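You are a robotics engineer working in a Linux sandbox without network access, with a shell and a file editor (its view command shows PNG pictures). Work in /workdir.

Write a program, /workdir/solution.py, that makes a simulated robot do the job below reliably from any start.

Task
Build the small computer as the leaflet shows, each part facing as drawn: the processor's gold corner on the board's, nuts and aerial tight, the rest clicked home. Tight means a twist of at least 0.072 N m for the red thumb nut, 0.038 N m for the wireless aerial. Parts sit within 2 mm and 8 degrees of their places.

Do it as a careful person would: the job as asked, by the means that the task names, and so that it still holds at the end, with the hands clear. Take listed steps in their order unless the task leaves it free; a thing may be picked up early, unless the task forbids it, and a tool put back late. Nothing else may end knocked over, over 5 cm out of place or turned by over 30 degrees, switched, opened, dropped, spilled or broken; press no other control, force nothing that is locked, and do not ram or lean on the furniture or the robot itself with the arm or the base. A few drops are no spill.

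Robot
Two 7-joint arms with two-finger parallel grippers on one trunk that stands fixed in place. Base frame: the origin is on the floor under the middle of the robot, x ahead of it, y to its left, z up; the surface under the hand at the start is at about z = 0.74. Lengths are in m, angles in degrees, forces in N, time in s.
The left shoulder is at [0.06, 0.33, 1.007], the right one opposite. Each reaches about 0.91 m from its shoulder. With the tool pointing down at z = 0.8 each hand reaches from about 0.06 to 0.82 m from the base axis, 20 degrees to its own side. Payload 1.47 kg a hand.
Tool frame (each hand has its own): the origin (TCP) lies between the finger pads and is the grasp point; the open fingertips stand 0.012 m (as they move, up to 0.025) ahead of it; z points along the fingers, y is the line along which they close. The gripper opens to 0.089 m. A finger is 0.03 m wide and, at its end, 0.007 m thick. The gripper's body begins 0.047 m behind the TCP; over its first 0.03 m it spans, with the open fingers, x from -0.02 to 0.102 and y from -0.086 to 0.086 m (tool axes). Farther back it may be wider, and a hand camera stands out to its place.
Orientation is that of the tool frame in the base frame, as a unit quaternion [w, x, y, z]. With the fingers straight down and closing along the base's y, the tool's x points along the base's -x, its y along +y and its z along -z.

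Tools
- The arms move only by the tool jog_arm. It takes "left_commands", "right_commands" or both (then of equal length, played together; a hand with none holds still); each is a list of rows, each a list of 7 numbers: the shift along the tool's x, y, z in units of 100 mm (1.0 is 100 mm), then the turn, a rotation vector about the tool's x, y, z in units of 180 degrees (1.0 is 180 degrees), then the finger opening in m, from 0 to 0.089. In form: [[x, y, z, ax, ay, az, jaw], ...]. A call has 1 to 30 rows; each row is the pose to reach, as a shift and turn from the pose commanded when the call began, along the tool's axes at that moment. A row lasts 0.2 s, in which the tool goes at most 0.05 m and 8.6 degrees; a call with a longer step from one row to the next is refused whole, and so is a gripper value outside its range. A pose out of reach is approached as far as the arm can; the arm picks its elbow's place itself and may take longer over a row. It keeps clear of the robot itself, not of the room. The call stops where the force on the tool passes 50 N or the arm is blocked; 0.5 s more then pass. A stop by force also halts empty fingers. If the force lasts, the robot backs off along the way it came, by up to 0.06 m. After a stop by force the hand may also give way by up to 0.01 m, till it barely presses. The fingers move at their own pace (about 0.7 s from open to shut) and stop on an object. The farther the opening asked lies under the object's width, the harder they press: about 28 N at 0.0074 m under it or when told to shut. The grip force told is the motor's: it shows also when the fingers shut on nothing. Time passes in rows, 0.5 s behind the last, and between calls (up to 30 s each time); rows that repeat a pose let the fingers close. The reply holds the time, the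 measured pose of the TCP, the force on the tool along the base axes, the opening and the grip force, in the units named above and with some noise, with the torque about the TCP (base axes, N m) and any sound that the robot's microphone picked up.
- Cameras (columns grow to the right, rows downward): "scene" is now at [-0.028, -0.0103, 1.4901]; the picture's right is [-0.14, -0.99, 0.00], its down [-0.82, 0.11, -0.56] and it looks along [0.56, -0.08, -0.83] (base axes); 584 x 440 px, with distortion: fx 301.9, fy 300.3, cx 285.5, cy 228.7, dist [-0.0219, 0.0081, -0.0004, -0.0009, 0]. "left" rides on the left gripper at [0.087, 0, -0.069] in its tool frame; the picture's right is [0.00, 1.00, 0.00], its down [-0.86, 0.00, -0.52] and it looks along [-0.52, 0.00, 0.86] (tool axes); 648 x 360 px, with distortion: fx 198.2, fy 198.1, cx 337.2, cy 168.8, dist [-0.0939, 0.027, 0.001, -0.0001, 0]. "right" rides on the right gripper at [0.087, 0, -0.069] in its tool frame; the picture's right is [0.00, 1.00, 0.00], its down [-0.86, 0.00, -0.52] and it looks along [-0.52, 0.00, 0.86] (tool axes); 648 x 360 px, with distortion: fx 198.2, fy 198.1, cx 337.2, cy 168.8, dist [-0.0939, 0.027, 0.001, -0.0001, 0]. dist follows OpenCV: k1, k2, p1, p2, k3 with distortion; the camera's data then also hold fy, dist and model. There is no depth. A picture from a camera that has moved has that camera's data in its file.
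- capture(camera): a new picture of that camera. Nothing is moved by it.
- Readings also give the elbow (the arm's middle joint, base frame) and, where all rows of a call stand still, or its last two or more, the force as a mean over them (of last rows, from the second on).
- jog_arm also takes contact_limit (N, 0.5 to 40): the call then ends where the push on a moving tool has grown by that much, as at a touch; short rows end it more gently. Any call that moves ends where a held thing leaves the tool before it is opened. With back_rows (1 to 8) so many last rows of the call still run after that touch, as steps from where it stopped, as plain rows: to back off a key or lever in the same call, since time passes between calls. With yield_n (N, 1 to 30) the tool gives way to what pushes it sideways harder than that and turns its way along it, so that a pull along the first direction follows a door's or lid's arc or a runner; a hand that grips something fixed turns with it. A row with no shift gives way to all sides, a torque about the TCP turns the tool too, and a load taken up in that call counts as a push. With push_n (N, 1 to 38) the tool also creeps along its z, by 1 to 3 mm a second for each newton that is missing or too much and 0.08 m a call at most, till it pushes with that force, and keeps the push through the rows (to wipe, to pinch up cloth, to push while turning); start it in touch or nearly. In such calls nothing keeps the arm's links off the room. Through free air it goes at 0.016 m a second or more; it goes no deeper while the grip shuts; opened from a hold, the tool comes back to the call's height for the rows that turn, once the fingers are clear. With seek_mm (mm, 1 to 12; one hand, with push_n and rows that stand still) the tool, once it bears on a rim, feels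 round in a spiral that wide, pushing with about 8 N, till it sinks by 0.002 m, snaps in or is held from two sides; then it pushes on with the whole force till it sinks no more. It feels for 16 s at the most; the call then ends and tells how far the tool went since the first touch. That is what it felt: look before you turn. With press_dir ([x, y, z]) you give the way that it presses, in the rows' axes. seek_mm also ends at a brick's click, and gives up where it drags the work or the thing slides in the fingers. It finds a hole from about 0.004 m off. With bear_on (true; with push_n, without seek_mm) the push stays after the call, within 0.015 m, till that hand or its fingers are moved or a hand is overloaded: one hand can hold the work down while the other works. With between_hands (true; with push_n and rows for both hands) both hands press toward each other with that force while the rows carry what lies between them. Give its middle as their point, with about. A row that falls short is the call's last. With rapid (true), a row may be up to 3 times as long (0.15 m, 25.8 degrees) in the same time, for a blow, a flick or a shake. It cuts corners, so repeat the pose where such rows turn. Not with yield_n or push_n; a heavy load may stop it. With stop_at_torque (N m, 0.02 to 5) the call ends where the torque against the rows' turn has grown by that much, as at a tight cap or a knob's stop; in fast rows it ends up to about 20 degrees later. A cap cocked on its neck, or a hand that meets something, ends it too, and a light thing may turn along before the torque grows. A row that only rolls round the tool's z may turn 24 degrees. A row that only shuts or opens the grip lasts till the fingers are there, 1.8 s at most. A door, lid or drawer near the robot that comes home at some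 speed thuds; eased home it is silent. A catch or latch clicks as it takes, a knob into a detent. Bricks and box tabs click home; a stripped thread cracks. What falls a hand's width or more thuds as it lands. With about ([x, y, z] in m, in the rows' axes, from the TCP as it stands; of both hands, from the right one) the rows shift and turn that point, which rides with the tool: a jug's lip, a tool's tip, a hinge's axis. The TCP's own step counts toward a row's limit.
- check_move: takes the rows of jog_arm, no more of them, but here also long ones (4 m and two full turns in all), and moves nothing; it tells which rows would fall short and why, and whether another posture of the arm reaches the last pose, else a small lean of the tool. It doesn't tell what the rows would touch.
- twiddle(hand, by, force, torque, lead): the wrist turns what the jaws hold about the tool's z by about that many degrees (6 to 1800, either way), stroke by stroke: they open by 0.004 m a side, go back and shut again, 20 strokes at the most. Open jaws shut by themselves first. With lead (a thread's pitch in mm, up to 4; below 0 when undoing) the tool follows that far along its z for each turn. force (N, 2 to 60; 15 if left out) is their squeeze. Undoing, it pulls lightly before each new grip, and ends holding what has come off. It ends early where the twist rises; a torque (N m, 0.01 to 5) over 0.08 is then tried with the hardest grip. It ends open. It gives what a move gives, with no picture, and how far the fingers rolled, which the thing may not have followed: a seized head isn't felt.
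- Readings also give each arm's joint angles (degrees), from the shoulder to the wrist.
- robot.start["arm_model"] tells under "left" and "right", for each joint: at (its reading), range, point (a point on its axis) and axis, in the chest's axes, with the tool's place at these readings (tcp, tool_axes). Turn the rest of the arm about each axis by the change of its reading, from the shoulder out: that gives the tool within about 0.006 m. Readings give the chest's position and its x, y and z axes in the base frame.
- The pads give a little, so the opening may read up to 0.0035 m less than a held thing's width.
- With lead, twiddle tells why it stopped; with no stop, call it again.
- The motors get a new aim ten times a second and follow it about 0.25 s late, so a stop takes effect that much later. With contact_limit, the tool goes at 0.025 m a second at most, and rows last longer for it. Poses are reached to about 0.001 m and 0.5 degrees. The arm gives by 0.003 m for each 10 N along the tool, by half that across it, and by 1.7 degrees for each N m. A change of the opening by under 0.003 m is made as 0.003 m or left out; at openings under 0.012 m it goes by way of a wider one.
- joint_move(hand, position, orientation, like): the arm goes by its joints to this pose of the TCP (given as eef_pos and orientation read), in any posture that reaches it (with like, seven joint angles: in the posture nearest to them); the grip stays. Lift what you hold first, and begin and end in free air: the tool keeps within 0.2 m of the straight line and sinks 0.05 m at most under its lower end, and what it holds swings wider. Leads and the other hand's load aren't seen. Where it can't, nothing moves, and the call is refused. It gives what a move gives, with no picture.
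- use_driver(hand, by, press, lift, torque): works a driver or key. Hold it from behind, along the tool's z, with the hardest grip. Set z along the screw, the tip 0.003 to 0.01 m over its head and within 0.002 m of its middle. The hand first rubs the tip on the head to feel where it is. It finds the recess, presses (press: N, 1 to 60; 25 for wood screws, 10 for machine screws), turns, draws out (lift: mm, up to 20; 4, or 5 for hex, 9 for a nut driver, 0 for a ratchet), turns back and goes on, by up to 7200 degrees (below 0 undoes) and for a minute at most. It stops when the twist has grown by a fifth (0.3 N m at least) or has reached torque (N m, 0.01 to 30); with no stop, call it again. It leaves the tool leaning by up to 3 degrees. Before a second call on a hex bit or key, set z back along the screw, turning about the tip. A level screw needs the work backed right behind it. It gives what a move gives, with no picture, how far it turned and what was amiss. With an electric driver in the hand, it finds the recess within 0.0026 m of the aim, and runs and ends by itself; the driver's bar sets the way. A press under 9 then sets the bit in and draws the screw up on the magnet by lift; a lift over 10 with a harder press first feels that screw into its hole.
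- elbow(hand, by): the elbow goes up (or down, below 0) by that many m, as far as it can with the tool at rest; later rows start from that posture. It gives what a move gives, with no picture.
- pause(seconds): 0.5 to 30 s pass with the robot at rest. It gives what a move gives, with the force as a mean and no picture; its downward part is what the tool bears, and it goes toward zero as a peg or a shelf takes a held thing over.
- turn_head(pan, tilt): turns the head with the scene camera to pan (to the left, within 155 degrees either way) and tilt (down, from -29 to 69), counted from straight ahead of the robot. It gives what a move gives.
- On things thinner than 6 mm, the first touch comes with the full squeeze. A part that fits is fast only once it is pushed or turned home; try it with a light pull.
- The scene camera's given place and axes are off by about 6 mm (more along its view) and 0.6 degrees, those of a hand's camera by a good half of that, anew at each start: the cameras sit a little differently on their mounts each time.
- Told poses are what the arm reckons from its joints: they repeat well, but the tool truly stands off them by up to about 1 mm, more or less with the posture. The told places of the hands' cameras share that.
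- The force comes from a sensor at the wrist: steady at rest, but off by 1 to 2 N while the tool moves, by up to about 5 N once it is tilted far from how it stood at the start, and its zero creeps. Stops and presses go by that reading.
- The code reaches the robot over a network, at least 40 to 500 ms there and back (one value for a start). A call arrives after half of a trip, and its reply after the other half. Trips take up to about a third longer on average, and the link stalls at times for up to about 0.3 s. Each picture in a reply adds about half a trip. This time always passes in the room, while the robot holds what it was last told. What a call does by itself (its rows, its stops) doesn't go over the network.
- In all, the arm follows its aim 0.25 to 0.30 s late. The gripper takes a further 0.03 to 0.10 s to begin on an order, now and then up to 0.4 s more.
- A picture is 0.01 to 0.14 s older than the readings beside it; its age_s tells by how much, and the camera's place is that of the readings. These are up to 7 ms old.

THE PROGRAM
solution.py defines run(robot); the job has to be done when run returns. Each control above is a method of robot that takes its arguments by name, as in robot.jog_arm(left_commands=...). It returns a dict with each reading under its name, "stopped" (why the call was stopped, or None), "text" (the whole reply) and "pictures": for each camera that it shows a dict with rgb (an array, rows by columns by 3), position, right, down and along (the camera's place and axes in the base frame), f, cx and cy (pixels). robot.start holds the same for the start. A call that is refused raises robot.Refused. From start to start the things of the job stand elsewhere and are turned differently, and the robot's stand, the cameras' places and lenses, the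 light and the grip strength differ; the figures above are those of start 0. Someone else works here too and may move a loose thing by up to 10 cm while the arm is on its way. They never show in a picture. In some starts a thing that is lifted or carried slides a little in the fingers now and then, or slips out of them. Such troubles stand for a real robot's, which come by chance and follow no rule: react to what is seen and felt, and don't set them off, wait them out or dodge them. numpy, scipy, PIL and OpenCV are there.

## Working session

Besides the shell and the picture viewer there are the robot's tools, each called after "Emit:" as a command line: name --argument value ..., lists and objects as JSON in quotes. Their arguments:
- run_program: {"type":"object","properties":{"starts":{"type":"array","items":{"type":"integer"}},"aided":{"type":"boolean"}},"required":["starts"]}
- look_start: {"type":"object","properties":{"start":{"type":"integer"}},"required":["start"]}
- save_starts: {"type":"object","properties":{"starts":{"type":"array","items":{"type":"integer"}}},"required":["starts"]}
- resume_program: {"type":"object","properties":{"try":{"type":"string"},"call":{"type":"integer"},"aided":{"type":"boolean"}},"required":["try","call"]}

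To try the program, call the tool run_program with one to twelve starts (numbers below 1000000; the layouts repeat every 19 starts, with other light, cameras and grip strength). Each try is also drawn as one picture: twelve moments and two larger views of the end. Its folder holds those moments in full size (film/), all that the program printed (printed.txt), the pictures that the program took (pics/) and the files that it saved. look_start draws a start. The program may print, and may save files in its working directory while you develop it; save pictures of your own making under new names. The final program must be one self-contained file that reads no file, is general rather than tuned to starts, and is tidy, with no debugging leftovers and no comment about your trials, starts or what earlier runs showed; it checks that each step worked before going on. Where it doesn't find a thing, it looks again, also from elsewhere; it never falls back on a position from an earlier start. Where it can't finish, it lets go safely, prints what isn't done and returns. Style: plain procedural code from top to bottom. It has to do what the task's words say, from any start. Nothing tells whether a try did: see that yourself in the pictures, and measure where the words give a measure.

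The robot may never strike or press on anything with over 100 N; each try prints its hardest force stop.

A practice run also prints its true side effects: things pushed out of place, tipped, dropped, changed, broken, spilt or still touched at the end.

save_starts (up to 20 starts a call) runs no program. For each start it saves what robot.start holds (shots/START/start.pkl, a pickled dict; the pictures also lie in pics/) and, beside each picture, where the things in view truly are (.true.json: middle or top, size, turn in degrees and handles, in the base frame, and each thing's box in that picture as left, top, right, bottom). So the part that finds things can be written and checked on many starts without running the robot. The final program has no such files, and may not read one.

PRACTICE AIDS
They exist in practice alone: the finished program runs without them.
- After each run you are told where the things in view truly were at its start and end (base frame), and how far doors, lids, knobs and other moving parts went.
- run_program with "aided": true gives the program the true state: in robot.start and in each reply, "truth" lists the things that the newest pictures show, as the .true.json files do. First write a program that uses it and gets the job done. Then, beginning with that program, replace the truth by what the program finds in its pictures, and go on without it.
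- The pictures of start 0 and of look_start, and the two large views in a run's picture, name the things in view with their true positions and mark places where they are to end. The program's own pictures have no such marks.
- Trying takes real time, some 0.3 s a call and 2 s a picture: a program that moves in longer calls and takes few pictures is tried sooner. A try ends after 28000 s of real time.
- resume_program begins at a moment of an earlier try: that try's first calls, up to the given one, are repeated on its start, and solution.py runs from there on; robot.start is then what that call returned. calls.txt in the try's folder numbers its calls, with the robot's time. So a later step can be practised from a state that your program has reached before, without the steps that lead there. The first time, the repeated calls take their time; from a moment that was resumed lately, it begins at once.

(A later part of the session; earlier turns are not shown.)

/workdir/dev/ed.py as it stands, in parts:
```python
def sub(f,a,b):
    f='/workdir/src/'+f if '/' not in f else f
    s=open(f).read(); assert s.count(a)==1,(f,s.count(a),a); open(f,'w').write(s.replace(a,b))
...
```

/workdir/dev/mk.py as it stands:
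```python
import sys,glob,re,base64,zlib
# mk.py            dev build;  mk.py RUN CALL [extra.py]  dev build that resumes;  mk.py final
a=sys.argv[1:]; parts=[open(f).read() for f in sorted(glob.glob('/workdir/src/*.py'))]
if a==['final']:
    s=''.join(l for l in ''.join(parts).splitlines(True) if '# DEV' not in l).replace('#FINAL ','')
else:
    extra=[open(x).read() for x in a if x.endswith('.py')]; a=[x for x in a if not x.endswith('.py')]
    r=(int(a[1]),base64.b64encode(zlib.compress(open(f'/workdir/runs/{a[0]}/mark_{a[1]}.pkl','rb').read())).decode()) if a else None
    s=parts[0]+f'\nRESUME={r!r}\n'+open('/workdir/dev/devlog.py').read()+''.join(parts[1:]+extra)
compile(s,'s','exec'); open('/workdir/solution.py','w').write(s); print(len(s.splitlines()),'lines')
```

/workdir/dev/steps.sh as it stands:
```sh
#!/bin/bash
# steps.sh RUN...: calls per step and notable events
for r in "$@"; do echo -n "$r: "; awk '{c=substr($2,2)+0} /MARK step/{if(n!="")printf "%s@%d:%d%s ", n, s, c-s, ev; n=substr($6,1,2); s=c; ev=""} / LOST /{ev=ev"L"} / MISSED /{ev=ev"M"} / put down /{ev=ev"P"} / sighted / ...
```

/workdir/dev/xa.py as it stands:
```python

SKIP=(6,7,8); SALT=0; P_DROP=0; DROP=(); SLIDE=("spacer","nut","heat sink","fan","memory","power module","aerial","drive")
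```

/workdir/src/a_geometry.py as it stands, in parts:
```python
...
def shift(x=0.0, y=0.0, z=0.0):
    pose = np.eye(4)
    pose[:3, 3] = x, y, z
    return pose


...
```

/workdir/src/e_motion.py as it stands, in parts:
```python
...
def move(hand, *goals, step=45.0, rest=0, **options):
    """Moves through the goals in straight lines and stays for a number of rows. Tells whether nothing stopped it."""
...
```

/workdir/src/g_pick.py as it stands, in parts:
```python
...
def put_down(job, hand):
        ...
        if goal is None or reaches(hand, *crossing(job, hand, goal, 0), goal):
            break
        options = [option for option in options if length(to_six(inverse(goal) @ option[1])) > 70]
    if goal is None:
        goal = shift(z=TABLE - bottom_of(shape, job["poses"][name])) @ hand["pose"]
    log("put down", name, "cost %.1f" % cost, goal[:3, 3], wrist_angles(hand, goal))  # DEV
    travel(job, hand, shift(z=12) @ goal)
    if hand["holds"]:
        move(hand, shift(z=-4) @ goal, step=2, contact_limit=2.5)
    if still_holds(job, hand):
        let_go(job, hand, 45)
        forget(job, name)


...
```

```bash
cd /workdir && cat src/c_fit.py src/d_find.py; cat dev/devlog.py; cat dev/lg.sh dev/show.py dev/tr.py
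```

```text
# ---------------------------------------------------------------- fitting shapes to pictures

# Each material's brightness, redness and blueness, and the spread of each.
COLOURS = {"table": (4.8, -0.21, 0.12, 0.33, 0.055, 0.045), "black": (3.75, -0.05, 0.01, 0.3, 0.07, 0.08),
           "white": (5.15, -0.03, -0.04, 0.3, 0.05, 0.06), "metal": (4.5, -0.05, -0.02, 0.28, 0.055, 0.06),
           "red": (4.35, 0.7, -0.02, 0.5, 0.3, 0.08), "gold": (4.7, 0.2, -0.45, 0.4, 0.1, 0.15),
           "blue": (4.4, -0.19, 0.45, 0.45, 0.09, 0.15), "green": (3.95, -0.24, -0.16, 0.35, 0.09, 0.06)}
MATERIALS = [*COLOURS, "hole", "any", "edge"]

# For some materials, a mix of red, green and blue that is higher on them than beside them.
CONTRASTS = np.array([{"black": (-1, -1, -1), "red": (1, -0.8, -0.5), "gold": (1, 0, -1), "white": (1, 0, -0.3),
                       "blue": (0, -1, 0.6)}.get(material, (0, 0, 0)) for material in MATERIALS])


def project(lens, points):
    """Pixels of points given in the camera's frame."""
    fx, fy, cx, cy, k1, k2, p1, p2 = lens
    depth = np.maximum(points[..., 2], 1.0)
    x, y = np.clip(points[..., 0] / depth, -5, 5), np.clip(points[..., 1] / depth, -5, 5)
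    r2 = x * x + y * y
    scale = 1 + r2 * (k1 + r2 * k2)
    return np.stack([fx * (x * scale + 2 * p1 * x * y + p2 * (r2 + 2 * x * x)) + cx,
                     fy * (y * scale + p1 * (r2 + 2 * y * y) + 2 * p2 * x * y) + cy], -1)


def pixels_of(view, points):
    return project(view["lens"], apply(inverse(view["pose"]), points))


def sample(image, pixels):
    """The image at an array of pixels with two leading axes; zero outside the picture."""
    return cv2.remap(image, np.clip(pixels, -9, 9999).astype(np.float32), None, cv2.INTER_LINEAR)


def hidden(points, eye, solids, grow):
    """Which points have one of the solids, grown by a margin, between them and the eye."""
    result = np.zeros(len(points), bool)
    rays = unit(points - eye)
    for solid in solids:
        middle = solid["middle"] - eye
        near = np.flatnonzero(middle @ middle - (rays @ middle) ** 2 < (solid["radius"] + 2 * abs(grow)) ** 2)
        start = solid["normals"] @ eye - solid["limits"] - grow
        slope = (points[near] - eye) @ solid["normals"].T + 1e-9
        enter = np.where(slope < 0, -start / slope, 0).max(1, initial=0)
        leave = np.where(slope > 0, -start / slope, 1).min(1, initial=1)
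        result[near[enter < leave]] = True
    return result


def in_sight(view, points, others=()):
    """Which points of the base frame the view shows, past its own gripper and other things."""
    pixels = pixels_of(view, points)
    seen = ((pixels > 4) & (pixels < np.array(view["image"].shape[1::-1]) - 5)).all(1)
    for shape, pose in [(gripper_shape(view["opening"]), view["tool"]), *others]:
        back = inverse(pose)
        seen[seen] = ~hidden(apply(back, points[seen]), apply(back, view["pose"][:3, 3]), shape, 1.2)
    return seen


def first_hits(solids, eye, rays):
    """Where each ray from the eye first meets one of the solids, as a multiple of the ray, and the material there."""
    depth, material = np.full(len(rays), 9999.0), np.full(len(rays), MATERIALS.index("any"))
    units = np.float32(unit(rays))
    for solid in solids:
        middle = solid["middle"] - eye
        near = np.flatnonzero(middle @ middle - (units @ np.float32(middle)) ** 2 < solid["radius"] ** 2 + 9)
        start, slope = solid["normals"] @ eye - solid["limits"], solid["normals"] @ rays[near].T + 1e-9
        reach = -start[:, None] / slope
        enter, leave = np.where(slope < 0, reach, 0).max(0), np.where(slope > 0, reach, 9999).min(0)
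        hit = enter < np.minimum(leave, depth[near])
        depth[near[hit]], material[near[hit]] = enter[hit], MATERIALS.index(solid["material"])
    return depth, material


def outline(view, shape, pose, others=()):
    """Points on the visible outlines of a shape's solids, with their outward directions in the picture."""
    drawn = [solid for solid in shape if solid["outlined"]]
    edges = np.vstack([solid["edges"] for solid in drawn])
    materials = np.concatenate([[MATERIALS.index(solid["material"])] * len(solid["edges"]) for solid in drawn])
    to_camera = inverse(view["pose"]) @ pose
    eye = inverse(to_camera)[:3, 3]
    facing = ((eye - edges[:, :1]) * edges[:, 2:]).sum(2) > 0
    span = view["lens"][0] * length(unit(edges[:, 0] - eye) - unit(edges[:, 1] - eye))
    counts = np.where(facing[:, 0] != facing[:, 1], np.ceil(span / 2 - 0.15), 0).astype(int)
    edge = np.repeat(np.arange(len(edges)), counts)
    along = (np.arange(len(edge)) - (np.cumsum(counts) - counts)[edge] + 0.5) / counts[edge]
    run = edges[edge, 1] - edges[edge, 0]
    points = edges[edge, 0] + along[:, None] * run
    outward = unit(np.cross(run, points - eye))
    beside = points + 0.3 * outward * np.sign((outward * edges[edge, 2:].sum(1)).sum(1))[:, None]
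    depth, behind = first_hits(shape, eye, beside - eye)
    keep = ((behind != materials[edge]) | (depth > 9)) & in_sight(view, apply(pose, points), others)
    keep[keep] = ~hidden(points[keep], eye, shape, -0.1)
    pixels, ahead, outside = (project(view["lens"], apply(to_camera, at[keep])) for at in (points, points + 1e-3 * run, beside))
    normal = unit(ahead - pixels)[:, ::-1] * [1, -1]
    normal *= np.where((normal * (outside - pixels)).sum(1) < 0, -1, 1)[:, None]
    return {"points": points[keep], "pixels": pixels, "normal": normal, "contrast": CONTRASTS[materials[edge[keep]]],
            "weight": span[edge[keep]] / counts[edge[keep]] / 2}


def edge_strength(view, line, pixels, spread):
    """Change of colour across the outline at trial pixels (one row a point), where its sense fits the material."""
    tangent = line["normal"][:, None, ::-1] * [1, -1]
    slopes = [sum(sample(image, pixels + step * tangent) for step in spread) for image in view["slopes"]]
    inward = -(slopes[0] * line["normal"][:, None, :1] + slopes[1] * line["normal"][:, None, 1:]) / len(spread)
    return length(inward), (inward * line["contrast"][:, None]).sum(2) >= 0


def match_edges(view, shape, pose, reach, others=()):
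    """The outline, with the offset in pixels from each point to the picture's edge nearby."""
    line = outline(view, shape, pose, others)
    if not len(line["points"]):
        return dict(line, offset=np.zeros(0), trust=np.zeros(0))
    steps = np.arange(-2 * reach - 0.5, 2 * reach + 0.6, 0.5)
    trials = line["pixels"][:, None] + steps[:, None] * line["normal"][:, None]
    strength, sensible = edge_strength(view, line, trials, (-1.5, 0, 1.5))
    before, here, after = strength[:, :-2], strength[:, 1:-1], strength[:, 2:]
    peak = (here > before) & (here >= after) & sensible[:, 1:-1]
    merit = peak * here * np.exp(-0.5 * (steps[1:-1] / reach) ** 2)
    best = np.arange(len(merit)), merit.argmax(1)
    bend = np.maximum(2 * here[best] - before[best] - after[best], 1e-6)
    line["offset"] = steps[1:-1][best[1]] + np.clip(0.25 * (after[best] - before[best]) / bend, -0.25, 0.25)
    line["trust"] = peak[best] * np.clip((here[best] - view["grain"]) / 6, 0, 1)
    return line


def misses(line, lens, to_camera):
    moved = project(lens, apply(to_camera, line["points"])) - line["pixels"]
    return (moved * line["normal"]).sum(1) - line["offset"]


def least_misses(errors, weight, values, leeway, scale):
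    """Robust Gauss-Newton steps; each value is drawn toward zero by its leeway."""
    present = errors(values)
    slope = np.stack([(errors(values + 0.01 * step) - present) / 0.01 for step in np.eye(len(values))], 1)
    pull, change = 1 / np.square(leeway), np.zeros(len(values))
    for _ in range(6):
        firm = weight / (1 + ((present + slope @ change) / scale) ** 2)
        change = -np.linalg.solve((slope.T * firm) @ slope + np.diag(pull), (slope.T * firm) @ present + pull * values)
    return values + change


def support(lines):
    """The share of the outlines that lies on edges of the pictures."""
    found = sum((line["weight"] * line["trust"] * (abs(line["offset"]) < 0.8)).sum() for line in lines)
    return found / (sum(line["weight"].sum() for line in lines) + 2)


def refine(shape, pose, views, leeway, others=(), reach=2.5):
    """The pose near the given one whose outlines fit the views best, and its support.

    The leeway tells how far it may stray along and about each of its own axes.
    """
    six = np.zeros(6)
    for width in (reach, reach, 0.5 * reach + 0.5, 1.0, 1.0):
        lines = [match_edges(view, shape, pose @ from_six(six), width, others) for view in views]
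        starts = [inverse(view["pose"]) @ pose for view in views]

        def errors(values):
            return np.concatenate([misses(line, view["lens"], start @ from_six(values))
                                   for line, view, start in zip(lines, views, starts)])
        weight = np.concatenate([line["weight"] * line["trust"] for line in lines])
        six = least_misses(errors, weight, six, leeway, 0.4 * width)
    return pose @ from_six(six), support(lines)


def search(shape, poses, views, offsets, others=()):
    """Among the poses, each moved by each of the offsets, the one with most edges under its outlines."""
    best, best_score = poses[0], -1.0
    for pose in poses:
        score, total = np.zeros(len(offsets)), 2.0
        for view in views:
            line = outline(view, shape, pose, others)
            line = {key: value[::1 + len(value) // 250] for key, value in line.items()}
            if len(line["points"]):
                points = apply(pose, line["points"])[:, None] + offsets
                pixels = pixels_of(view, points)
                strength, sensible = edge_strength(view, line, pixels, (0,))
                score += line["weight"] @ (sensible * strength / (strength + 10))
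                total += line["weight"].sum()
        if score.max() / total > best_score:
            best, best_score = shift(*offsets[score.argmax()]) @ pose, score.max() / total
    return best


def lattice(step, *spans):
    """Offsets on a grid that reaches each span either way."""
    return np.array(list(itertools.product(*[step * np.arange(-(span // step), span // step + 1) for span in spans])))


def make_view(shot, camera):
    """A hand camera's picture in balanced colours, with its true pose and that of the tool that carries it."""
    picture = shot["picture"]
    image = np.float32(picture["rgb"] * camera["gains"])
    smooth = cv2.GaussianBlur(image, (0, 0), 0.6)
    slopes = [cv2.Scharr(smooth, -1, 1, 0, scale=1 / 32), cv2.Scharr(smooth, -1, 0, 1, scale=1 / 32)]
    return dict(shot, image=image, slopes=slopes, grain=1.5 * np.median(length(slopes[0][::4, ::4])),
                pose=shot["told"] @ camera["error"], tool=shot["told"] @ inverse(camera["mount"]),
                lens=np.r_[picture["f"], picture["fy"], picture["cx"] - 0.5, picture["cy"] - 0.5, picture["dist"][:4]])


def camera_error(shape, pose, views):
    """How a hand camera sits off its told place, from views of one thing, and that thing's pose.

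    Each view may stray a little by itself too, as the arm does.
    """
    leeway = np.r_[4, 4, 5, 0.4, 0.4, 0.4, 9, 9, 0.3, 0.2, 0.2, 3, [0.4, 0.4, 0.4, 0.1, 0.1, 0.1] * len(views)]
    values = np.zeros(len(leeway))

    def strayed(values):
        return [dict(view, pose=view["tool"] @ from_six(stray) @ inverse(view["tool"]) @ view["told"] @ from_six(values))
                for view, stray in zip(views, values[12:].reshape(-1, 6))]

    def errors(values):
        return np.concatenate([misses(line, view["lens"], inverse(view["pose"]) @ pose @ from_six(values[6:]))
                               for line, view in zip(lines, strayed(values))])
    for reach in (8, 6, 4, 2.5, 1.5, 1, 1):
        lines = [match_edges(view, shape, pose @ from_six(values[6:]), reach) for view in strayed(values)]
        weight = np.concatenate([line["weight"] * line["trust"] for line in lines])
        values = least_misses(errors, weight, values, leeway, 0.4 * reach)
    return from_six(values), pose @ from_six(values[6:]), support(lines)


# ---------------------------------------------------------------- finding things by their colours

TABLE_COLOUR = np.array([88.0, 120.0, 137.0])


def material_shares(rgb):
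    """For each material, how well each colour of an array fits it, from 0 to 1."""
    level = rgb.mean(-1)
    tint = np.stack([np.log(level + 10), *[(rgb[..., k] - rgb[..., 1]) / (level + 25) for k in (0, 2)]], -1)
    odds = np.array([(1 + (((tint - np.float32(colour[:3])) / np.float32(colour[3:])) ** 2).sum(-1) / 6) ** -4
                     for colour in COLOURS.values()])
    return dict(zip(COLOURS, odds / odds.max(0)))


def colour_balance(views):
    """The gains that give the table its usual colour."""
    points = lattice(10, 200, 500, 0) + [480, 0, TABLE]
    colours = [sample(view["image"], pixels_of(view, points)[None])[0][in_sight(view, points)] for view in views]
    return TABLE_COLOUR / np.median(np.vstack(colours), 0)


def likeness(shape, pose, views, others=()):
    """How well the colours in the views fit the shape at this pose, from 0 to 1."""
    corners = corners_of(shape)
    aims = np.random.default_rng(0).uniform(corners.min(0), corners.max(0), (900, 3))
    colours, materials = [], []
    for view in views:
        eye = apply(inverse(pose), view["pose"][:3, 3])
        depth, material = first_hits(shape, eye, aims - eye)
        points = apply(pose, eye + (aims - eye) * np.minimum(depth, 9)[:, None])
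        seen = (material < len(COLOURS)) & in_sight(view, points, others)
        colours.append(sample(view["image"], pixels_of(view, points)[None])[0][seen])
        materials.extend(material[seen])
    if len(materials) < 10:
        return 0.0
    shares = material_shares(np.vstack(colours))
    return np.average([shares[MATERIALS[material]][k] for k, material in enumerate(materials)],
                      weights=np.bincount(materials)[materials] ** -0.5)


def uncovered(view, covers):
    """An image that is 1 where the view looks past its own gripper and the covering things."""
    mask = np.ones(view["image"].shape[:2], np.float32)
    for shape, pose in [(gripper_shape(view["opening"])[2:], view["tool"]), *covers]:
        for solid in shape:
            pixels = pixels_of(view, apply(pose, solid["corners"]))
            if abs(pixels).max() < 1500:
                cv2.fillConvexPoly(mask, cv2.convexHull(np.int32(pixels.round())), 0)
    mask[int(pixels_of(view, apply(view["tool"], [22, 0, -38]))[1]):] = 0
    return cv2.erode(mask, np.ones((3, 3)), borderValue=0)


def new_chart(views, cell, covers=(), middle=(490, 0), span=(350, 660)):
    """A chart from above of the table round a point, made from the views."""
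    axes = [middle[k] + cell * np.arange(-(span[k] // cell), span[k] // cell + 1) for k in (0, 1)]
    sources = [(view, uncovered(view, covers), material_shares(view["image"])) for view in views]
    chart = {"cell": cell, "cells": np.stack(np.meshgrid(*axes, indexing="ij"), -1), "sources": sources, "layers": {}}
< truncated lines 282-319 >
...ight * log for weight, log in zip(weights, logs)) / sum(weights)) * chart["on table"]


def spot(chart, shape, poses, count=1):
    """The best places in the chart for the shape in one of the poses, best first, as (pose, score)."""
    scores = np.array([template_scores(chart, shape, pose) for pose in poses])
    best, found = scores.max(0), []
    for _ in range(count):
        row, column = np.unravel_index(best.argmax(), best.shape)
        place = chart["cells"][row, column]
        found.append((shift(*place) @ poses[scores[:, row, column].argmax()], best[row, column]))
        best[length(chart["cells"] - place) < 14] = 0
    return found


def table_in(chart):
    """The table top as a solid, a little smaller than the chart shows it."""
    middle, sides, angle = cv2.minAreaRect(np.float32(chart["cells"][chart["on table"] > 0]))
    corners = cv2.boxPoints((middle, (sides[0] - 10, sides[1] - 10), angle))
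    return prism(cv2.convexHull(corners)[:, 0], TABLE - 20, TABLE, "table")


# ---------------------------------------------------------------- finding a part that may lie in any way

QUARTER_TURNS = np.array([turn(*vector) for vector in Rotation.create_group("O").as_rotvec(degrees=True)])
SIGHT_LINES = unit(np.array([line for line in lattice(1, 2, 2, 2) + [0.05, 0.03, 0.04] if abs(line).max() > 1.5]))


def skin_of(shape, count):
    """Points spread over a shape's surface, their normals, materials and weights. Small patches get extra points."""
    corners = corners_of(shape)
    points = np.random.default_rng(0).uniform(corners.min(0) - 0.5, corners.max(0) + 0.5, (60000, 3))
    gaps = np.array([(solid["normals"] @ points.T - solid["limits"][:, None]).max(0) for solid in shape])
    skin = np.flatnonzero(abs(gaps.min(0) - 0.25) < 0.25)[:3000]
    solids = [shape[k] for k in gaps.argmin(0)[skin]]
    normals = np.array([solid["normals"][(solid["normals"] @ point - solid["limits"]).argmax()]
                        for solid, point in zip(solids, points[skin])])
    points = points[skin] - gaps.min(0)[skin, None] * normals
    materials = np.array([MATERIALS.index(solid["material"]) for solid in solids])
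    share = np.bincount(materials)[materials]
    keep = np.argsort(np.arange(len(skin)) * np.sqrt(share))[:count]
    return points[keep], normals[keep], materials[keep], 4 * share[keep] ** 0.35 / (share[keep] ** 0.35).sum()


def samples_of(shape, count):
    """Points on a shape's surface and edges, with the weight of each as seen along each sight line."""
    points, normals, materials, weights = skin_of(shape, count)
    edges = np.vstack([solid["edges"] for solid in shape if solid["outlined"]])
    ends = np.r_[0, np.cumsum(length(edges[:, 1] - edges[:, 0]) * length(edges[:, 2] - edges[:, 3]) ** 0.5)]
    along, edge = np.modf(np.interp((np.arange(count) + 0.5) / count * ends[-1], ends, np.arange(len(ends))))
    edges = edges[edge.astype(int)]
    sharp = length(edges[:, 2] - edges[:, 3]) ** 0.5
    points = np.vstack([points, edges[:, 0] + along[:, None] * (edges[:, 1] - edges[:, 0])])
    weights = np.r_[weights, 2.8 / sharp / sharp.sum()]
    return {"points": np.float32(points), "materials": np.r_[materials, [MATERIALS.index("edge")] * count],
            "normals": np.float32([np.vstack([normals, edges[:, 2]]), np.vstack([normals, edges[:, 3]])]),
            "weights": np.float32([weights * ~hidden(points, 150 * line, shape, -0.05) for line in SIGHT_LINES])}


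def rays_of(view):
    """For each pixel, the step in the base frame that goes one unit deeper into the picture."""
    fx, fy, cx, cy = view["lens"][:4]
    pixels = np.float32(np.indices(view["image"].shape[:2])[::-1].reshape(2, -1).T)
    level = cv2.undistortPoints(pixels[:, None].copy(), np.array([[fx, 0, cx], [0, fy, cy], [0, 0, 1]]), view["lens"][4:])
    return np.c_[level[:, 0], np.ones(len(level))] @ view["pose"][:3, :3].T


def with_evidence(view, known):
    """The view with the depth of the known solids, and with how much each pixel speaks for each material before them."""
    size, patch = view["image"].shape[:2], np.ones((5, 5))
    depth, expected = (part.reshape(size) for part in first_hits(known, view["pose"][:3, 3], rays_of(view)))
    shares, blurred = (material_shares(cv2.GaussianBlur(view["image"], (0, 0), blur)) for blur in (0.5, 1.5))
    shares.update(metal=np.maximum(blurred["metal"], blurred["white"]), hole=shares["black"],
                  white=np.maximum(shares["white"], 0.8 * shares["metal"]), any=np.ones(size, np.float32))
    usual = np.max([share * cv2.dilate(np.uint8(expected == k), patch) for k, share in enumerate(shares.values())], 0)
    shares = np.maximum(list(shares.values()), 0.5 * shares["black"])
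    evidence = shares * (1.05 - usual) - (1 - shares) * (0.3 + 0.7 * usual)
    evidence[-1] *= 0.3
    slope = 100 * np.hypot(*map(length, view["slopes"])) / (cv2.blur(view["image"].mean(2), (3, 3)) + 20)
    slope = slope / (slope + 15)
    ridge = 4 * (slope - cv2.GaussianBlur(slope, (0, 0), 3))
    busy = (cv2.morphologyEx(np.uint8(expected), cv2.MORPH_GRADIENT, patch) > 0) | (expected == MATERIALS.index("any"))
    ridge *= 1 - 0.8 * busy * cv2.erode(usual, patch)
    return dict(view, evidence=np.float32(np.r_[evidence, [ridge]] * uncovered(view, ())),
                depth=cv2.dilate(np.float32(depth), np.ones((3, 3))) + 2)


def evidence_for(samples, poses, views):
    """How much the views speak for a sampled shape at each of the poses."""
    points, normals, materials, score = samples["points"], samples["normals"], samples["materials"], 0
    for view in views:
        to_camera = np.float32(inverse(view["pose"]) @ poses)
        seen = points @ to_camera[:, :3, :3].transpose(0, 2, 1) + to_camera[:, None, :3, 3]
        eyes = inverse(to_camera)[:, :3, 3]
        facing = (eyes @ normals.transpose(0, 2, 1) - (points * normals).sum(2)[:, None]) / length(eyes)[:, None]
        weight = np.where(materials == MATERIALS.index("edge"), facing[0] * facing[1] < 0, np.maximum(facing[0], 0))
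        weight *= samples["weights"][(eyes @ SIGHT_LINES.T).argmax(1)]
        pixels = project(np.float32(view["lens"]), seen)
        free = seen[..., 2] < sample(view["depth"], pixels)
        pixels[..., 1] += materials * len(view["depth"])
        score += (weight * free * sample(view["evidence"].reshape(-1, view["depth"].shape[1]), pixels)).sum(1)
    return score / len(views)


def random_poses(rng, count, spread, angle):
    poses = np.tile(np.eye(4), (count, 1, 1))
    poses[:, :3, 3] = rng.normal(0, spread, (count, 3))
    poses[:, :3, :3] = Rotation.from_rotvec(rng.normal(0, angle, (count, 3)), degrees=True).as_matrix()
    return poses


def climb(samples, poses, views, counts, rng):
    """Moves the best of the poses by ever smaller random steps to where the views speak more for them."""
    size, scores = length(samples["points"]).mean(), evidence_for(samples, poses, views)
    for count, wander in zip(counts, np.geomspace(1, 0.15, len(counts))):
        steps = np.r_[[np.eye(4)], random_poses(rng, 7, size * wander / 5, 0),
                      random_poses(rng, 8, size * wander / 12, 18 * wander)]
        trials = poses[np.argsort(-scores)[:int(count)], None] @ steps
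        scores = evidence_for(samples, trials.reshape(-1, 4, 4), views).reshape(len(trials), -1)
        poses, scores = trials[np.arange(len(trials)), scores.argmax(1)], scores.max(1)
    return poses[np.argsort(-scores)]


def sunk_share(points, others):
    """The share of the points that lie inside the table or other things."""
    sunk = points[:, 2] < TABLE - 0.5
    for shape, pose in others:
        inside = apply(inverse(pose), points)
        for solid in shape:
            sunk |= (inside @ solid["normals"].T - solid["limits"]).max(1) < 0
    return sunk.mean()


def hunt(shape, views, spots, others, rng):
    """The pose near one of the spots in which a centred shape best accounts for the views' evidence, as (merit, pose)."""
    coarse, fine, votes = samples_of(shape, 100), samples_of(shape, 400), 0
    for view in views:
        seen = apply(inverse(view["pose"]), spots[:len(spots) // 100 * 100]).reshape(-1, 100, 3)
        pixels = project(view["lens"], seen)
        likely = cv2.blur(view["evidence"][np.unique(coarse["materials"])[:-1]].max(0), (3, 3))
        votes += (sample(likely, pixels) * (seen[..., 2] < sample(view["depth"], pixels))).ravel()
    spots = spots[np.argsort(-votes)[:len(spots) // 100]]
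    poses = random_poses(rng, 8000, 0, 999)
    poses[::2] = [turn(z=yaw) for yaw in rng.uniform(0, 360, 4000)]
    poses[::4] = poses[::4] @ rng.choice(QUARTER_TURNS, 2000)
    poses[:, :3, 3] = rng.normal(spots[(rng.random(8000) ** 3 * len(spots)).astype(int)], length(coarse["points"]).mean() / 3)
    poses = climb(coarse, poses, views, np.geomspace(400, 30, 16), rng)
    poses = climb(fine, poses, views, np.geomspace(30, 4, 8), rng)
    poses = climb(fine, np.r_[poses[0] @ QUARTER_TURNS, poses[1:]], views, np.geomspace(27, 6, 14), rng)
    near = [thing for thing in others if clearance(shape[:1], poses[0], [thing]) < 60]

    def judged(pose):
        pose, edges = refine(shape, pose, views, [3, 3, 3, 10, 10, 10], near, 2)
        sunk = sunk_share(apply(pose, 0.8 * fine["points"]), near)
        log("  cand", pose[:3, 3], "t%.0f h%.0f e%.2f c%.2f l%.2f s%.2f" % (tilt(pose), heading(pose), edges, evidence_for(fine, pose[None], views)[0], likeness(shape, pose, views, near), sunk))  # DEV
        return edges + evidence_for(fine, pose[None], views)[0] + likeness(shape, pose, views, near) - 3 * sunk, pose
    best = max(map(judged, poses), key=first)
    return max(best, *[judged(best[1] @ turn(*half)) for half in 180 * np.eye(3)], key=first)

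import pickle, time, os
np.set_printoptions(suppress=True, linewidth=200, precision=2)
LOG = {"n": 0, "tag": "", "t": 0, "calls": 0}
def log(*a):
    with open("log.txt", "a") as f: print("%6.1f c%d" % (LOG["t"], LOG["calls"]), *a, file=f)
def log_view(hand, picture):
    d = dict(picture, cam=hand["name"], camera=dict(hand["camera"]), pose=hand["pose"], read={k: v for k, v in hand["reply"].items() if k not in ("pictures", "truth", "arm_model")},
             poses=dict(LOG["job"]["poses"]), rides=dict(LOG["job"]["rides on"]), holds=hand["holds"], load=hand.get("load"), truth=LOG.get("truth"))
    pickle.dump(d, open("snap_%03d_%s.pkl" % (LOG["n"], LOG["tag"]), "wb")); log("view", LOG["n"], hand["name"]); LOG["n"] += 1
def log_move(hand, goal, options, reply):
    extra = {k: v for k, v in reply.items() if not k.startswith(("left", "right", "text", "truth", "time", "chest", "head", "pictures", "stopped in")) and v is not None}
    if "stopped" in extra: extra["stopped"] = extra["stopped"].split("; the commanded")[0][8:]
    log("  mv", hand["name"][0], goal[:3, 3].round(1), "err", to_six(inverse(goal) @ hand["pose"]), "F", hand["force"], "w %.1f" % hand["width"], options or "", extra or "")
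class Counted:
    def __init__(s, r): s.r = r; s.start = r.start; s.Refused = r.Refused
    def __getattr__(s, n):
        def f(**k):
            LOG["calls"] += 1
            r = getattr(s.r, n)(**k); LOG["t"] = r.get("time", LOG["t"]); LOG["truth"] = r.get("truth")
            with open("texts.txt", "a") as o: print("c%d" % LOG["calls"], n, r["text"], file=o)
            return r
        return f
def strip(job): return dict(job, hands=[{k: v for k, v in h.items() if k not in ("robot", "reply")} for h in job["hands"]])
def mark(job, what, extra={}):
    log("MARK", what); pickle.dump((strip(job), {k: v for k, v in extra.items() if k not in ("job", "hand")}), open("mark_%d.pkl" % LOG["calls"], "wb"))
def resumed(job, robot):
    if RESUME:
        import base64, zlib
        job, LOG["extra"] = pickle.loads(zlib.decompress(base64.b64decode(RESUME[1]))); LOG["calls"] = RESUME[0]
        for h in job["hands"]: note_readings(h, robot.start)
        if "seats" in job:
            LOG["extra"] = {"number": len(job["seats"]) - 1}
            job["rides on"] = {**dict.fromkeys(IN_HOLDER, "holder"), **{n: "frame" for n in job.pop("seats") if n != "frame"}}; job["last seen"] = {}
    for h in job["hands"]: h["robot"] = Counted(robot)
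    LOG["job"] = job
    return job
SKIP = ()
def skip_step(job, number, kind):
    if number < LOG.get("extra", {}).get("number", 0) or kind in SKIP or number in SKIP: return True
    LOG["tag"] = kind.replace(" ", "_"); mark(job, "step %d %s" % (number, kind), {"number": number})
#!/bin/bash
# lg.sh RUN [from-call] [to-call]: the log without plain moves (ALL=1: with)
awk -v f=${2:-0} -v t=${3:-99999} -v all=${ALL:-0} '{c=substr($2,2)+0} c>=f && c<=t && (all || !/ view / && (!/  mv/ || (/stop|heard/ && !/contact_limit.: 3.*as much as/)))' /workdir/runs/$1/log.txt | sed -e "s/the force on the tool changed by as much as was asked/contact/; s/^ *[0-9.]* //; s/  */ /g; s/\[ /[/g; s/ \]/]/g; s/'//g; s/edges /e/; s/colours /c/; s/\(\.[0-9]\)[0-9]\+\([] ]\)/\1\2/g" | cut -c1-${W:-230}
import sys
from sf import *
# show.py RUN scale x0 x1 y0 y1 cols n n n ...: raw crops (turned upright)
run=sys.argv[1]; s=float(sys.argv[2]); x0,x1,y0,y1,cols=map(int,sys.argv[3:8]); ims=[]
for n in sys.argv[8:]:
    r,n=n.split(':') if ':' in n else (run,n)
    v=V(glob.glob(f'/workdir/runs/{r}*/snap_{int(n):03d}*')[0])
    im=(255*np.clip(v['image']/255,0,1)**0.7).astype(np.uint8)[::-1,::-1][y0:y1,x0:x1]
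    im=cv2.resize(im,None,fx=s,fy=s,interpolation=cv2.INTER_CUBIC); cv2.putText(im,n,(4,16),0,0.6,(255,255,0),1); ims.append(im)
save('a',grid(ims,cols))
import sys,glob,pickle,numpy as np
# tr.py RUN n… : believed poses against the truth in snaps
np.set_printoptions(suppress=True,precision=1,linewidth=200)
sys.path.insert(0,'/workdir')
src=''.join(open(f).read() for f in sorted(glob.glob('/workdir/src/[ab]*.py'))); exec(src)
N={'frame':'frame','board':'mainboard','processor':'processor','spacer':'spacer','nut':'nut','memory':'memory','heat sink':'sink','fan':'fan','power module':'power','graphics card':'graphics','drive':'drive','aerial':'aerial'}
def cmp(d,name):
    k=name.rstrip(' 1234'); p=d['poses'][name]; c=corners_of(SHAPES[k]); m=apply(p,(c.min(0)+c.max(0))/2)
    ts=[t for t in d['truth'] or [] if N[k] in t['name']]
    if not ts: return name+': -'
    t=min(ts,key=lambda t:np.linalg.norm(1000*np.array(t['centre'])-m))
    return '%s: true %s d %s yaw %s (%.0f) tilt %s'%(name,1000*np.array(t['centre']),1000*np.array(t['centre'])-m,t['yaw'],heading(p),t.get('tilt'))
if __name__=='__main__':
    names=[a for a in sys.argv[2:] if not a.isdigit()]
    for n in [a for a in sys.argv[2:] if a.isdigit()]:
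        d=pickle.load(open(glob.glob('/workdir/runs/%s/snap_%03d_*'%(sys.argv[1],int(n)))[0],'rb'))
        print(n,d['cam'],d['pose'][:3,3],'w',d['read'][d['cam']+'_width'],*[cmp(d,x) for x in (names or [x for x in (d['holds'],'frame') if x]) if x in d['poses']],sep=' | ')
```

```bash
cd /workdir && python3 - <<'E'
import sys; sys.path.insert(0,'dev')
from ed import *
sub('src/g_pick.py','move(hand, shift(z=-4) @ goal, step=2, contact_limit=2.5)','move(hand, shift(z=-15) @ goal, step=2, contact_limit=2.5)')
E
cat dev/ed.py; echo 'SKIP=(6,7,8); SALT=0; P_DROP=1; DROP=("spacer 2","nut 1","processor","heat sink","fan","memory 1","graphics card","power module","aerial","drive"); SLIDE=()' > dev/xa.py; sed -i '1i\\' dev/xa.py; grep -n "z=-15" src/g_pick.py; python3 dev/mk.py dev/xa.py dev/x5.py
```

```text
def sub(f,a,b):
    f='/workdir/src/'+f if '/' not in f else f
    s=open(f).read(); assert s.count(a)==1,(f,s.count(a),a); open(f,'w').write(s.replace(a,b))
import re
def func(f,name,new):
    p='/workdir/src/'+f; s=open(p).read()
    m=re.search(r'^def %s\(.*?(?=^\n\n(def |# ---|@|[A-Z_]+ =)|\Z)'%name,s,re.S|re.M); assert m,name
    open(p,'w').write(s[:m.start()]+(new.strip('\n')+'\n' if new else '')+s[m.end()+(0 if new else 2):])
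305:        move(hand, shift(z=-15) @ goal, step=2, contact_limit=2.5)
2038 lines
```

Emit:
run_program --starts '[2,3,6,8,9,10]' --aided true

```text
start 2: the program ran to its end; ended at 5941 s after 2238 calls; force stops 0; side effects: none; picture: runs/026_start2/film.png
truly, at the start (base frame, m): open computer frame middle [0.454, -0.025, 0.757], turned -95.0 degrees; blue mainboard middle [0.532, 0.23, 0.781], turned -90.0 degrees; new processor middle [0.372, -0.205, 0.756], turned -90.0 degrees; black spacer middle [0.592, -0.117, 0.747], turned 119.0 degrees; black spacer middle [0.416, 0.424, 0.747], turned -86.0 degrees; black spacer middle [0.382, 0.254, 0.747], turned -164.0 degrees; black spacer middle [0.408, 0.299, 0.747], turned 125.0 degrees; red thumb nut middle [0.526, 0.41, 0.746], turned 167.0 degrees; red thumb nut middle [0.337, 0.382, 0.746], turned -95.0 degrees; red thumb nut middle [0.413, 0.153, 0.746], turned 153.0 degrees; red thumb nut middle [0.376, 0.143, 0.746], turned -146.0 degrees; short memory module middle [0.463, -0.235, 0.761], turned -90.0 degrees; short memory module middle [0.509, -0.235, 0.761], turned -90.0 degrees; finned heat sink middle [0.377, -0.388, 0.757], turned 12.0 degrees; small cooling fan middle [0.476, -0.536, 0.747], turned -90.0 degrees; yellow power module middle [0.575, -0.215, 0.764], turned -90.0 degrees
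truly, at the end (base frame, m): open computer frame middle [0.453, -0.025, 0.757], turned -95.0 degrees; blue mainboard middle [0.454, -0.005, 0.782], turned -95.0 degrees; new processor middle [0.429, -0.102, 0.763], turned -95.0 degrees; black spacer middle [0.525, -0.088, 0.759], turned 56.0 degrees; red thumb nut middle [0.526, 0.41, 0.746], turned 167.0 degrees; red thumb nut middle [0.384, 0.078, 0.774], turned -42.0 degrees; red thumb nut middle [0.413, 0.153, 0.746], turned 153.0 degrees; red thumb nut middle [0.374, 0.144, 0.746], turned -136.0 degrees; short memory module middle [0.414, -0.001, 0.785], turned -95.0 degrees; short memory module middle [0.39, 0.0, 0.785], turned -95.0 degrees; finned heat sink middle [0.468, -0.006, 0.794], turned 86.0 degrees; small cooling fan middle [0.468, -0.006, 0.814], turned -94.0 degrees; yellow power module middle [0.448, -0.069, 0.79], turned -94.0 degrees; red graphics card middle [0.462, 0.054, 0.805], turned -94.0 degrees; slim system drive middle [0.405, -0.124, 0.805], turned -95.0 degrees; wireless aerial middle [0.514, -0.135, 0.816], turned -170.0 degrees
FAILED processor
The computer is built.

start 3: the program ran to its end; ended at 2784 s after 1065 calls; force stops 0; side effects: none; picture: runs/026_start3/film.png
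truly, at the start (base frame, m): open computer frame middle [0.397, -0.014, 0.757], turned -90.0 degrees; blue mainboard middle [0.432, 0.23, 0.781], turned -90.0 degrees; new processor middle [0.272, -0.205, 0.756], turned -90.0 degrees; black spacer middle [0.561, 0.177, 0.747], turned -7.0 degrees; black spacer middle [0.55, 0.265, 0.747], turned -28.0 degrees; black spacer middle [0.212, 0.322, 0.747], turned -24.0 degrees; black spacer middle [0.359, 0.326, 0.747], turned 170.0 degrees; red thumb nut middle [0.228, 0.139, 0.746], turned 35.0 degrees; red thumb nut middle [0.536, 0.09, 0.746], turned 162.0 degrees; red thumb nut middle [0.255, -0.001, 0.746], turned 160.0 degrees; red thumb nut middle [0.197, 0.095, 0.746], turned -98.0 degrees; short memory module middle [0.363, -0.235, 0.761], turned -90.0 degrees; short memory module middle [0.409, -0.235, 0.761], turned -90.0 degrees; finned heat sink middle [0.26, -0.366, 0.757], turned -69.0 degrees; small cooling fan middle [0.344, -0.505, 0.747], turned 76.0 degrees; yellow power module middle [0.475, -0.215, 0.764], turned -90.0 degrees
truly, at the end (base frame, m): open computer frame middle [0.395, -0.01, 0.757], turned -90.0 degrees; blue mainboard middle [0.395, 0.011, 0.782], turned -90.0 degrees; red thumb nut middle [0.228, 0.139, 0.746], turned 35.0 degrees; red thumb nut middle [0.318, 0.088, 0.774], turned -47.0 degrees; red thumb nut middle [0.255, -0.001, 0.746], turned 160.0 degrees; red thumb nut middle [0.197, 0.095, 0.746], turned -98.0 degrees; short memory module middle [0.355, 0.011, 0.785], turned -90.0 degrees; short memory module middle [0.331, 0.011, 0.785], turned -90.0 degrees; finned heat sink middle [0.409, 0.01, 0.794], turned -91.0 degrees; small cooling fan middle [0.409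, 0.011, 0.814], turned -90.0 degrees; yellow power module middle [0.395, -0.054, 0.79], turned -91.0 degrees; red graphics card middle [0.399, 0.07, 0.805], turned -90.0 degrees; slim system drive middle [0.354, -0.111, 0.805], turned -91.0 degrees; wireless aerial middle [0.464, -0.114, 0.816], turned 37.0 degrees
The computer is built.

start 6: the program ran to its end; ended at 5528 s after 2077 calls; force stops 1, the hardest at 50 N; side effects: wj pc sink on the floor; pressed on assembly shelf with the arm or base; picture: runs/026_start6/film.png
truly, at the start (base frame, m): open computer frame middle [0.438, 0.14, 0.757], turned -84.0 degrees; blue mainboard middle [0.482, 0.38, 0.781], turned -90.0 degrees; new processor middle [0.322, -0.055, 0.756], turned -90.0 degrees; black spacer middle [0.357, 0.313, 0.747], turned -129.0 degrees; black spacer middle [0.294, 0.196, 0.747], turned 42.0 degrees; black spacer middle [0.6, 0.331, 0.747], turned 2.0 degrees; black spacer middle [0.259, 0.285, 0.747], turned -65.0 degrees; red thumb nut middle [0.6, 0.192, 0.746], turned -35.0 degrees; red thumb nut middle [0.642, 0.408, 0.746], turned 19.0 degrees; red thumb nut middle [0.289, 0.481, 0.746], turned -79.0 degrees; red thumb nut middle [0.299, 0.358, 0.746], turned -33.0 degrees; short memory module middle [0.413, -0.085, 0.761], turned -90.0 degrees; short memory module middle [0.459, -0.085, 0.761], turned -90.0 degrees; finned heat sink middle [0.292, -0.353, 0.757], turned 87.0 degrees; small cooling fan middle [0.382, -0.317, 0.747], turned 14.0 degrees; yellow power module middle [0.525, -0.065, 0.764], turned -90.0 degrees
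truly, at the end (base frame, m): open computer frame middle [0.431, 0.141, 0.757], turned -84.0 degrees; blue mainboard middle [0.429, 0.161, 0.782], turned -84.0 degrees; new processor middle [0.442, 0.162, 0.774], turned -84.0 degrees; black spacer middle [0.361, 0.076, 0.759], turned -32.0 degrees; red thumb nut middle [0.6, 0.192, 0.746], turned -35.0 degrees; red thumb nut middle [0.642, 0.408, 0.746], turned 19.0 degrees; red thumb nut middle [0.289, 0.481, 0.746], turned -79.0 degrees; red thumb nut middle [0.344, 0.229, 0.774], turned 52.0 degrees; short memory module middle [0.389, 0.157, 0.785], turned -84.0 degrees; short memory module middle [0.365, 0.154, 0.785], turned -84.0 degrees; small cooling fan middle [0.447, 0.166, 0.784], turned -87.0 degrees; yellow power module middle [0.436, 0.097, 0.79], turned -84.0 degrees; red graphics card middle [0.426, 0.22, 0.805], turned -84.0 degrees; slim system drive middle [0.402, 0.035, 0.805], turned -84.0 degrees; wireless aerial middle [0.512, 0.045, 0.816], turned 4.0 degrees
FAILED heat sink
FAILED fan
The computer is built.

start 8: the program ran to its end; ended at 2448 s after 869 calls; force stops 0; side effects: none; picture: runs/026_start8/film.png
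truly, at the start (base frame, m): open computer frame middle [0.382, 0.125, 0.757], turned -90.0 degrees; blue mainboard middle [0.432, 0.38, 0.781], turned -90.0 degrees; new processor middle [0.272, -0.055, 0.756], turned -90.0 degrees; black spacer middle [0.514, 0.2, 0.747], turned -100.0 degrees; black spacer middle [0.241, 0.171, 0.747], turned 150.0 degrees; black spacer middle [0.255, 0.059, 0.747], turned 66.0 degrees; black spacer middle [0.222, 0.219, 0.747], turned 11.0 degrees; red thumb nut middle [0.562, 0.15, 0.746], turned -8.0 degrees; red thumb nut middle [0.309, 0.301, 0.746], turned -88.0 degrees; red thumb nut middle [0.228, 0.116, 0.746], turned 168.0 degrees; red thumb nut middle [0.301, 0.506, 0.746], turned -95.0 degrees; short memory module middle [0.363, -0.085, 0.761], turned -90.0 degrees; short memory module middle [0.409, -0.085, 0.761], turned -90.0 degrees; finned heat sink middle [0.588, -0.167, 0.757], turned 147.0 degrees; small cooling fan middle [0.477, -0.331, 0.747], turned 103.0 degrees; yellow power module middle [0.475, -0.065, 0.764], turned -90.0 degrees
truly, at the end (base frame, m): open computer frame middle [0.382, 0.124, 0.757], turned -90.0 degrees; blue mainboard middle [0.382, 0.145, 0.782], turned -89.0 degrees; red thumb nut middle [0.562, 0.15, 0.746], turned -8.0 degrees; red thumb nut middle [0.304, 0.221, 0.774], turned -153.0 degrees; red thumb nut middle [0.228, 0.116, 0.746], turned 168.0 degrees; red thumb nut middle [0.301, 0.506, 0.746], turned -95.0 degrees; short memory module middle [0.342, 0.144, 0.785], turned -89.0 degrees; short memory module middle [0.318, 0.144, 0.785], turned -89.0 degrees; finned heat sink middle [0.396, 0.145, 0.794], turned 90.0 degrees; small cooling fan middle [0.396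, 0.145, 0.814], turned -90.0 degrees; yellow power module middle [0.382, 0.081, 0.79], turned -89.0 degrees; red graphics card middle [0.384, 0.204, 0.805], turned -89.0 degrees; slim system drive middle [0.342, 0.022, 0.805], turned -90.0 degrees; wireless aerial middle [0.452, 0.021, 0.816], turned 30.0 degrees
The computer is built.

start 9: the program ran to its end; ended at 7397 s after 2322 calls; force stops 0; side effects: none; picture: runs/026_start9/film.png
truly, at the start (base frame, m): open computer frame middle [0.382, -0.025, 0.757], turned -90.0 degrees; blue mainboard middle [0.432, 0.23, 0.781], turned -90.0 degrees; new processor middle [0.272, -0.205, 0.756], turned -90.0 degrees; black spacer middle [0.392, 0.364, 0.747], turned -93.0 degrees; black spacer middle [0.306, 0.15, 0.747], turned 46.0 degrees; black spacer middle [0.302, 0.336, 0.747], turned 25.0 degrees; black spacer middle [0.256, 0.228, 0.747], turned 165.0 degrees; red thumb nut middle [0.422, 0.125, 0.746], turned -96.0 degrees; red thumb nut middle [0.518, 0.147, 0.746], turned 58.0 degrees; red thumb nut middle [0.54, 0.251, 0.746], turned -86.0 degrees; red thumb nut middle [0.3, 0.286, 0.746], turned 30.0 degrees; short memory module middle [0.363, -0.235, 0.761], turned -90.0 degrees; short memory module middle [0.409, -0.235, 0.761], turned -90.0 degrees; finned heat sink middle [0.233, -0.358, 0.757], turned 147.0 degrees; small cooling fan middle [0.427, -0.501, 0.747], turned -60.0 degrees; yellow power module middle [0.475, -0.215, 0.764], turned -90.0 degrees
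truly, at the end (base frame, m): open computer frame middle [0.381, -0.025, 0.757], turned -90.0 degrees; blue mainboard middle [0.38, -0.006, 0.782], turned -90.0 degrees; new processor middle [0.395, -0.006, 0.774], turned -90.0 degrees; red thumb nut middle [0.54, 0.251, 0.746], turned -86.0 degrees; red thumb nut middle [0.598, 0.329, 0.746], turned -69.0 degrees; short memory module middle [0.34, -0.006, 0.785], turned -90.0 degrees; short memory module middle [0.316, -0.005, 0.785], turned -90.0 degrees; finned heat sink middle [0.323, -0.194, 0.767], turned 101.0 degrees; small cooling fan middle [0.398, -0.007, 0.784], turned -89.0 degrees; yellow power module middle [0.38, -0.07, 0.79], turned -91.0 degrees; red graphics card middle [0.385, 0.053, 0.805], turned -90.0 degrees; slim system drive middle [0.34, -0.127, 0.805], turned -90.0 degrees; wireless aerial middle [0.45, -0.13, 0.816], turned -118.0 degrees
FAILED nut 1
FAILED heat sink
FAILED fan
The computer is built.

start 10: the program ran to its end; ended at 2870 s after 996 calls; force stops 0; side effects: none; picture: runs/026_start10/film.png
truly, at the start (base frame, m): open computer frame middle [0.477, -0.023, 0.757], turned -91.0 degrees; blue mainboard middle [0.532, 0.23, 0.781], turned -90.0 degrees; new processor middle [0.372, -0.205, 0.756], turned -90.0 degrees; black spacer middle [0.532, 0.328, 0.747], turned -156.0 degrees; black spacer middle [0.505, 0.371, 0.747], turned 61.0 degrees; black spacer middle [0.393, 0.374, 0.747], turned 153.0 degrees; black spacer middle [0.626, 0.045, 0.747], turned 92.0 degrees; red thumb nut middle [0.346, -0.012, 0.746], turned -31.0 degrees; red thumb nut middle [0.68, 0.236, 0.746], turned -144.0 degrees; red thumb nut middle [0.338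, 0.183, 0.746], turned -110.0 degrees; red thumb nut middle [0.323, 0.069, 0.746], turned -121.0 degrees; short memory module middle [0.463, -0.235, 0.761], turned -90.0 degrees; short memory module middle [0.509, -0.235, 0.761], turned -90.0 degrees; finned heat sink middle [0.364, -0.28, 0.757], turned 7.0 degrees; small cooling fan middle [0.346, -0.414, 0.747], turned -17.0 degrees; yellow power module middle [0.575, -0.215, 0.764], turned -90.0 degrees
truly, at the end (base frame, m): open computer frame middle [0.476, -0.022, 0.757], turned -91.0 degrees; blue mainboard middle [0.477, -0.003, 0.782], turned -91.0 degrees; black spacer middle [0.399, -0.078, 0.759], turned -42.0 degrees; red thumb nut middle [0.346, -0.012, 0.746], turned -31.0 degrees; red thumb nut middle [0.68, 0.236, 0.746], turned -144.0 degrees; red thumb nut middle [0.338, 0.183, 0.746], turned -110.0 degrees; red thumb nut middle [0.401, 0.076, 0.774], turned -33.0 degrees; short memory module middle [0.437, -0.002, 0.785], turned -91.0 degrees; short memory module middle [0.413, -0.002, 0.785], turned -91.0 degrees; finned heat sink middle [0.491, -0.003, 0.794], turned 89.0 degrees; small cooling fan middle [0.491, -0.003, 0.814], turned -91.0 degrees; yellow power module middle [0.476, -0.067, 0.79], turned -91.0 degrees; red graphics card middle [0.481, 0.056, 0.805], turned -91.0 degrees; slim system drive middle [0.434, -0.123, 0.805], turned -91.0 degrees; wireless aerial middle [0.544, -0.127, 0.816], turned 31.0 degrees
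The computer is built.
```

```bash
cd /workdir && dev/steps.sh 026_start{2,3,6,8,9,10}
```

```text
026_start2: sp@44:313LssPLsPsPsfPsffffffffffffPsPsf sp@357:41Dsf sp@398:67ffffsf sp@465:116fffsPsfffsf bo@581:91PsLsffffff nu@672:50Ds pr@722:600DssssssssssssssssssssssssssssssssssssssssssMsssssssssssssssssssssMsssssssssssssssssssssssssssssssssssssssssssssssssssssssssssssssssssssssssssssssssM he@1322:121Dssssssssssssssssssssssf fa@1443:164DsssssssssssssssHPsfLsf me@1607:75DssHif me@1682:99fifffffffffffPsf gr@1781:62DsHif po@1843:264DssssssssssssssssssMssssssssssssssssssLsssssssssssssssssssssf ae@2107:43Ds dr@2150:88DssssHifp
026_start3: sp@42:17 sp@59:36Dsf sp@95:50cPsf sp@145:17 bo@162:18 nu@180:81DsPs pr@261:101DsPsHPs he@362:77DsLssf fa@439:46Dsf me@485:107Dsssssssssssssssfif me@592:24 gr@616:84DssHif po@700:226DsssssssssssssssssssssPLssssssssssssssssssssssssf ae@926:68Dsi dr@994:71DssHif
026_start6: sp@43:19 sp@62:272DsMsssssssssssssssssssssssssssPsPsPsf sp@334:19 sp@353:16 bo@369:16 nu@385:45Ds pr@430:70DssMs he@500:782ssDssssssssssssssssssssssssMsssssssssssssssssssssssssssMsssssssssssssssssssssssssssssssssMsssssssssssssssssssssssssssssssssMsssssssssssssssssssssMssssssssssss fa@1282:283Dssssfpsfpsfpsfpsfpsfpsfpsfp me@1565:87DssssHifif me@1652:25 gr@1677:68DsHif po@1745:69DsHif ae@1814:149Dssssssssssssssssssssssssssssss dr@1963:114Dsssssssssssssssssssssif
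026_start8: sp@42:16 sp@58:41Dsf sp@99:20 sp@119:18 bo@137:37fffffff nu@174:127DsPsPsPs pr@301:38Ds he@339:71ssDsf fa@410:55Dsf me@465:97Dsssssssssssssssf me@562:39fif gr@601:73DssHif po@674:79DssHif ae@753:44Ds dr@797:72DssssHif
026_start9: sp@42:16 sp@58:36Dsf sp@94:18 sp@112:17 bo@129:43Lssf nu@172:259ssssDssPsPsPsPLsPsPsP pr@431:49Dss he@480:647DsssssssssssssssssssssMsssssssssssssssssssssssssssMssssssssssssssssssMssssssssssssssssssMssssssssssssssssssMsssssssssssssssssssssMsssssssssssssssMsssssssssssssssssssssssssssM fa@1127:334DsPsfpsfpsfpsfpsfpsfpsfp me@1461:151Dsssssssssssssssssssssfif me@1612:24 gr@1636:63DsHif po@1699:400DssssssssssssssssssssssMsssssssssssssssssssssssssssMsssssssssssssssssssssssssssMsssssssssssssssssssssssssssf ae@2099:125DssPsHiPs dr@2224:98DsssssHifp
026_start10: sp@42:20 sp@62:42Dsf sp@104:16 sp@120:17 bo@137:17 nu@154:42Ds pr@196:99DsssPs he@295:40Dsf fa@335:62Dssf me@397:183DsMsMssssssssssssssssHif me@580:24 gr@604:68DsHif po@672:64Dsfif ae@736:197Dssssssssssssssssssssssssssssssssssssi dr@933:63DsHif
```

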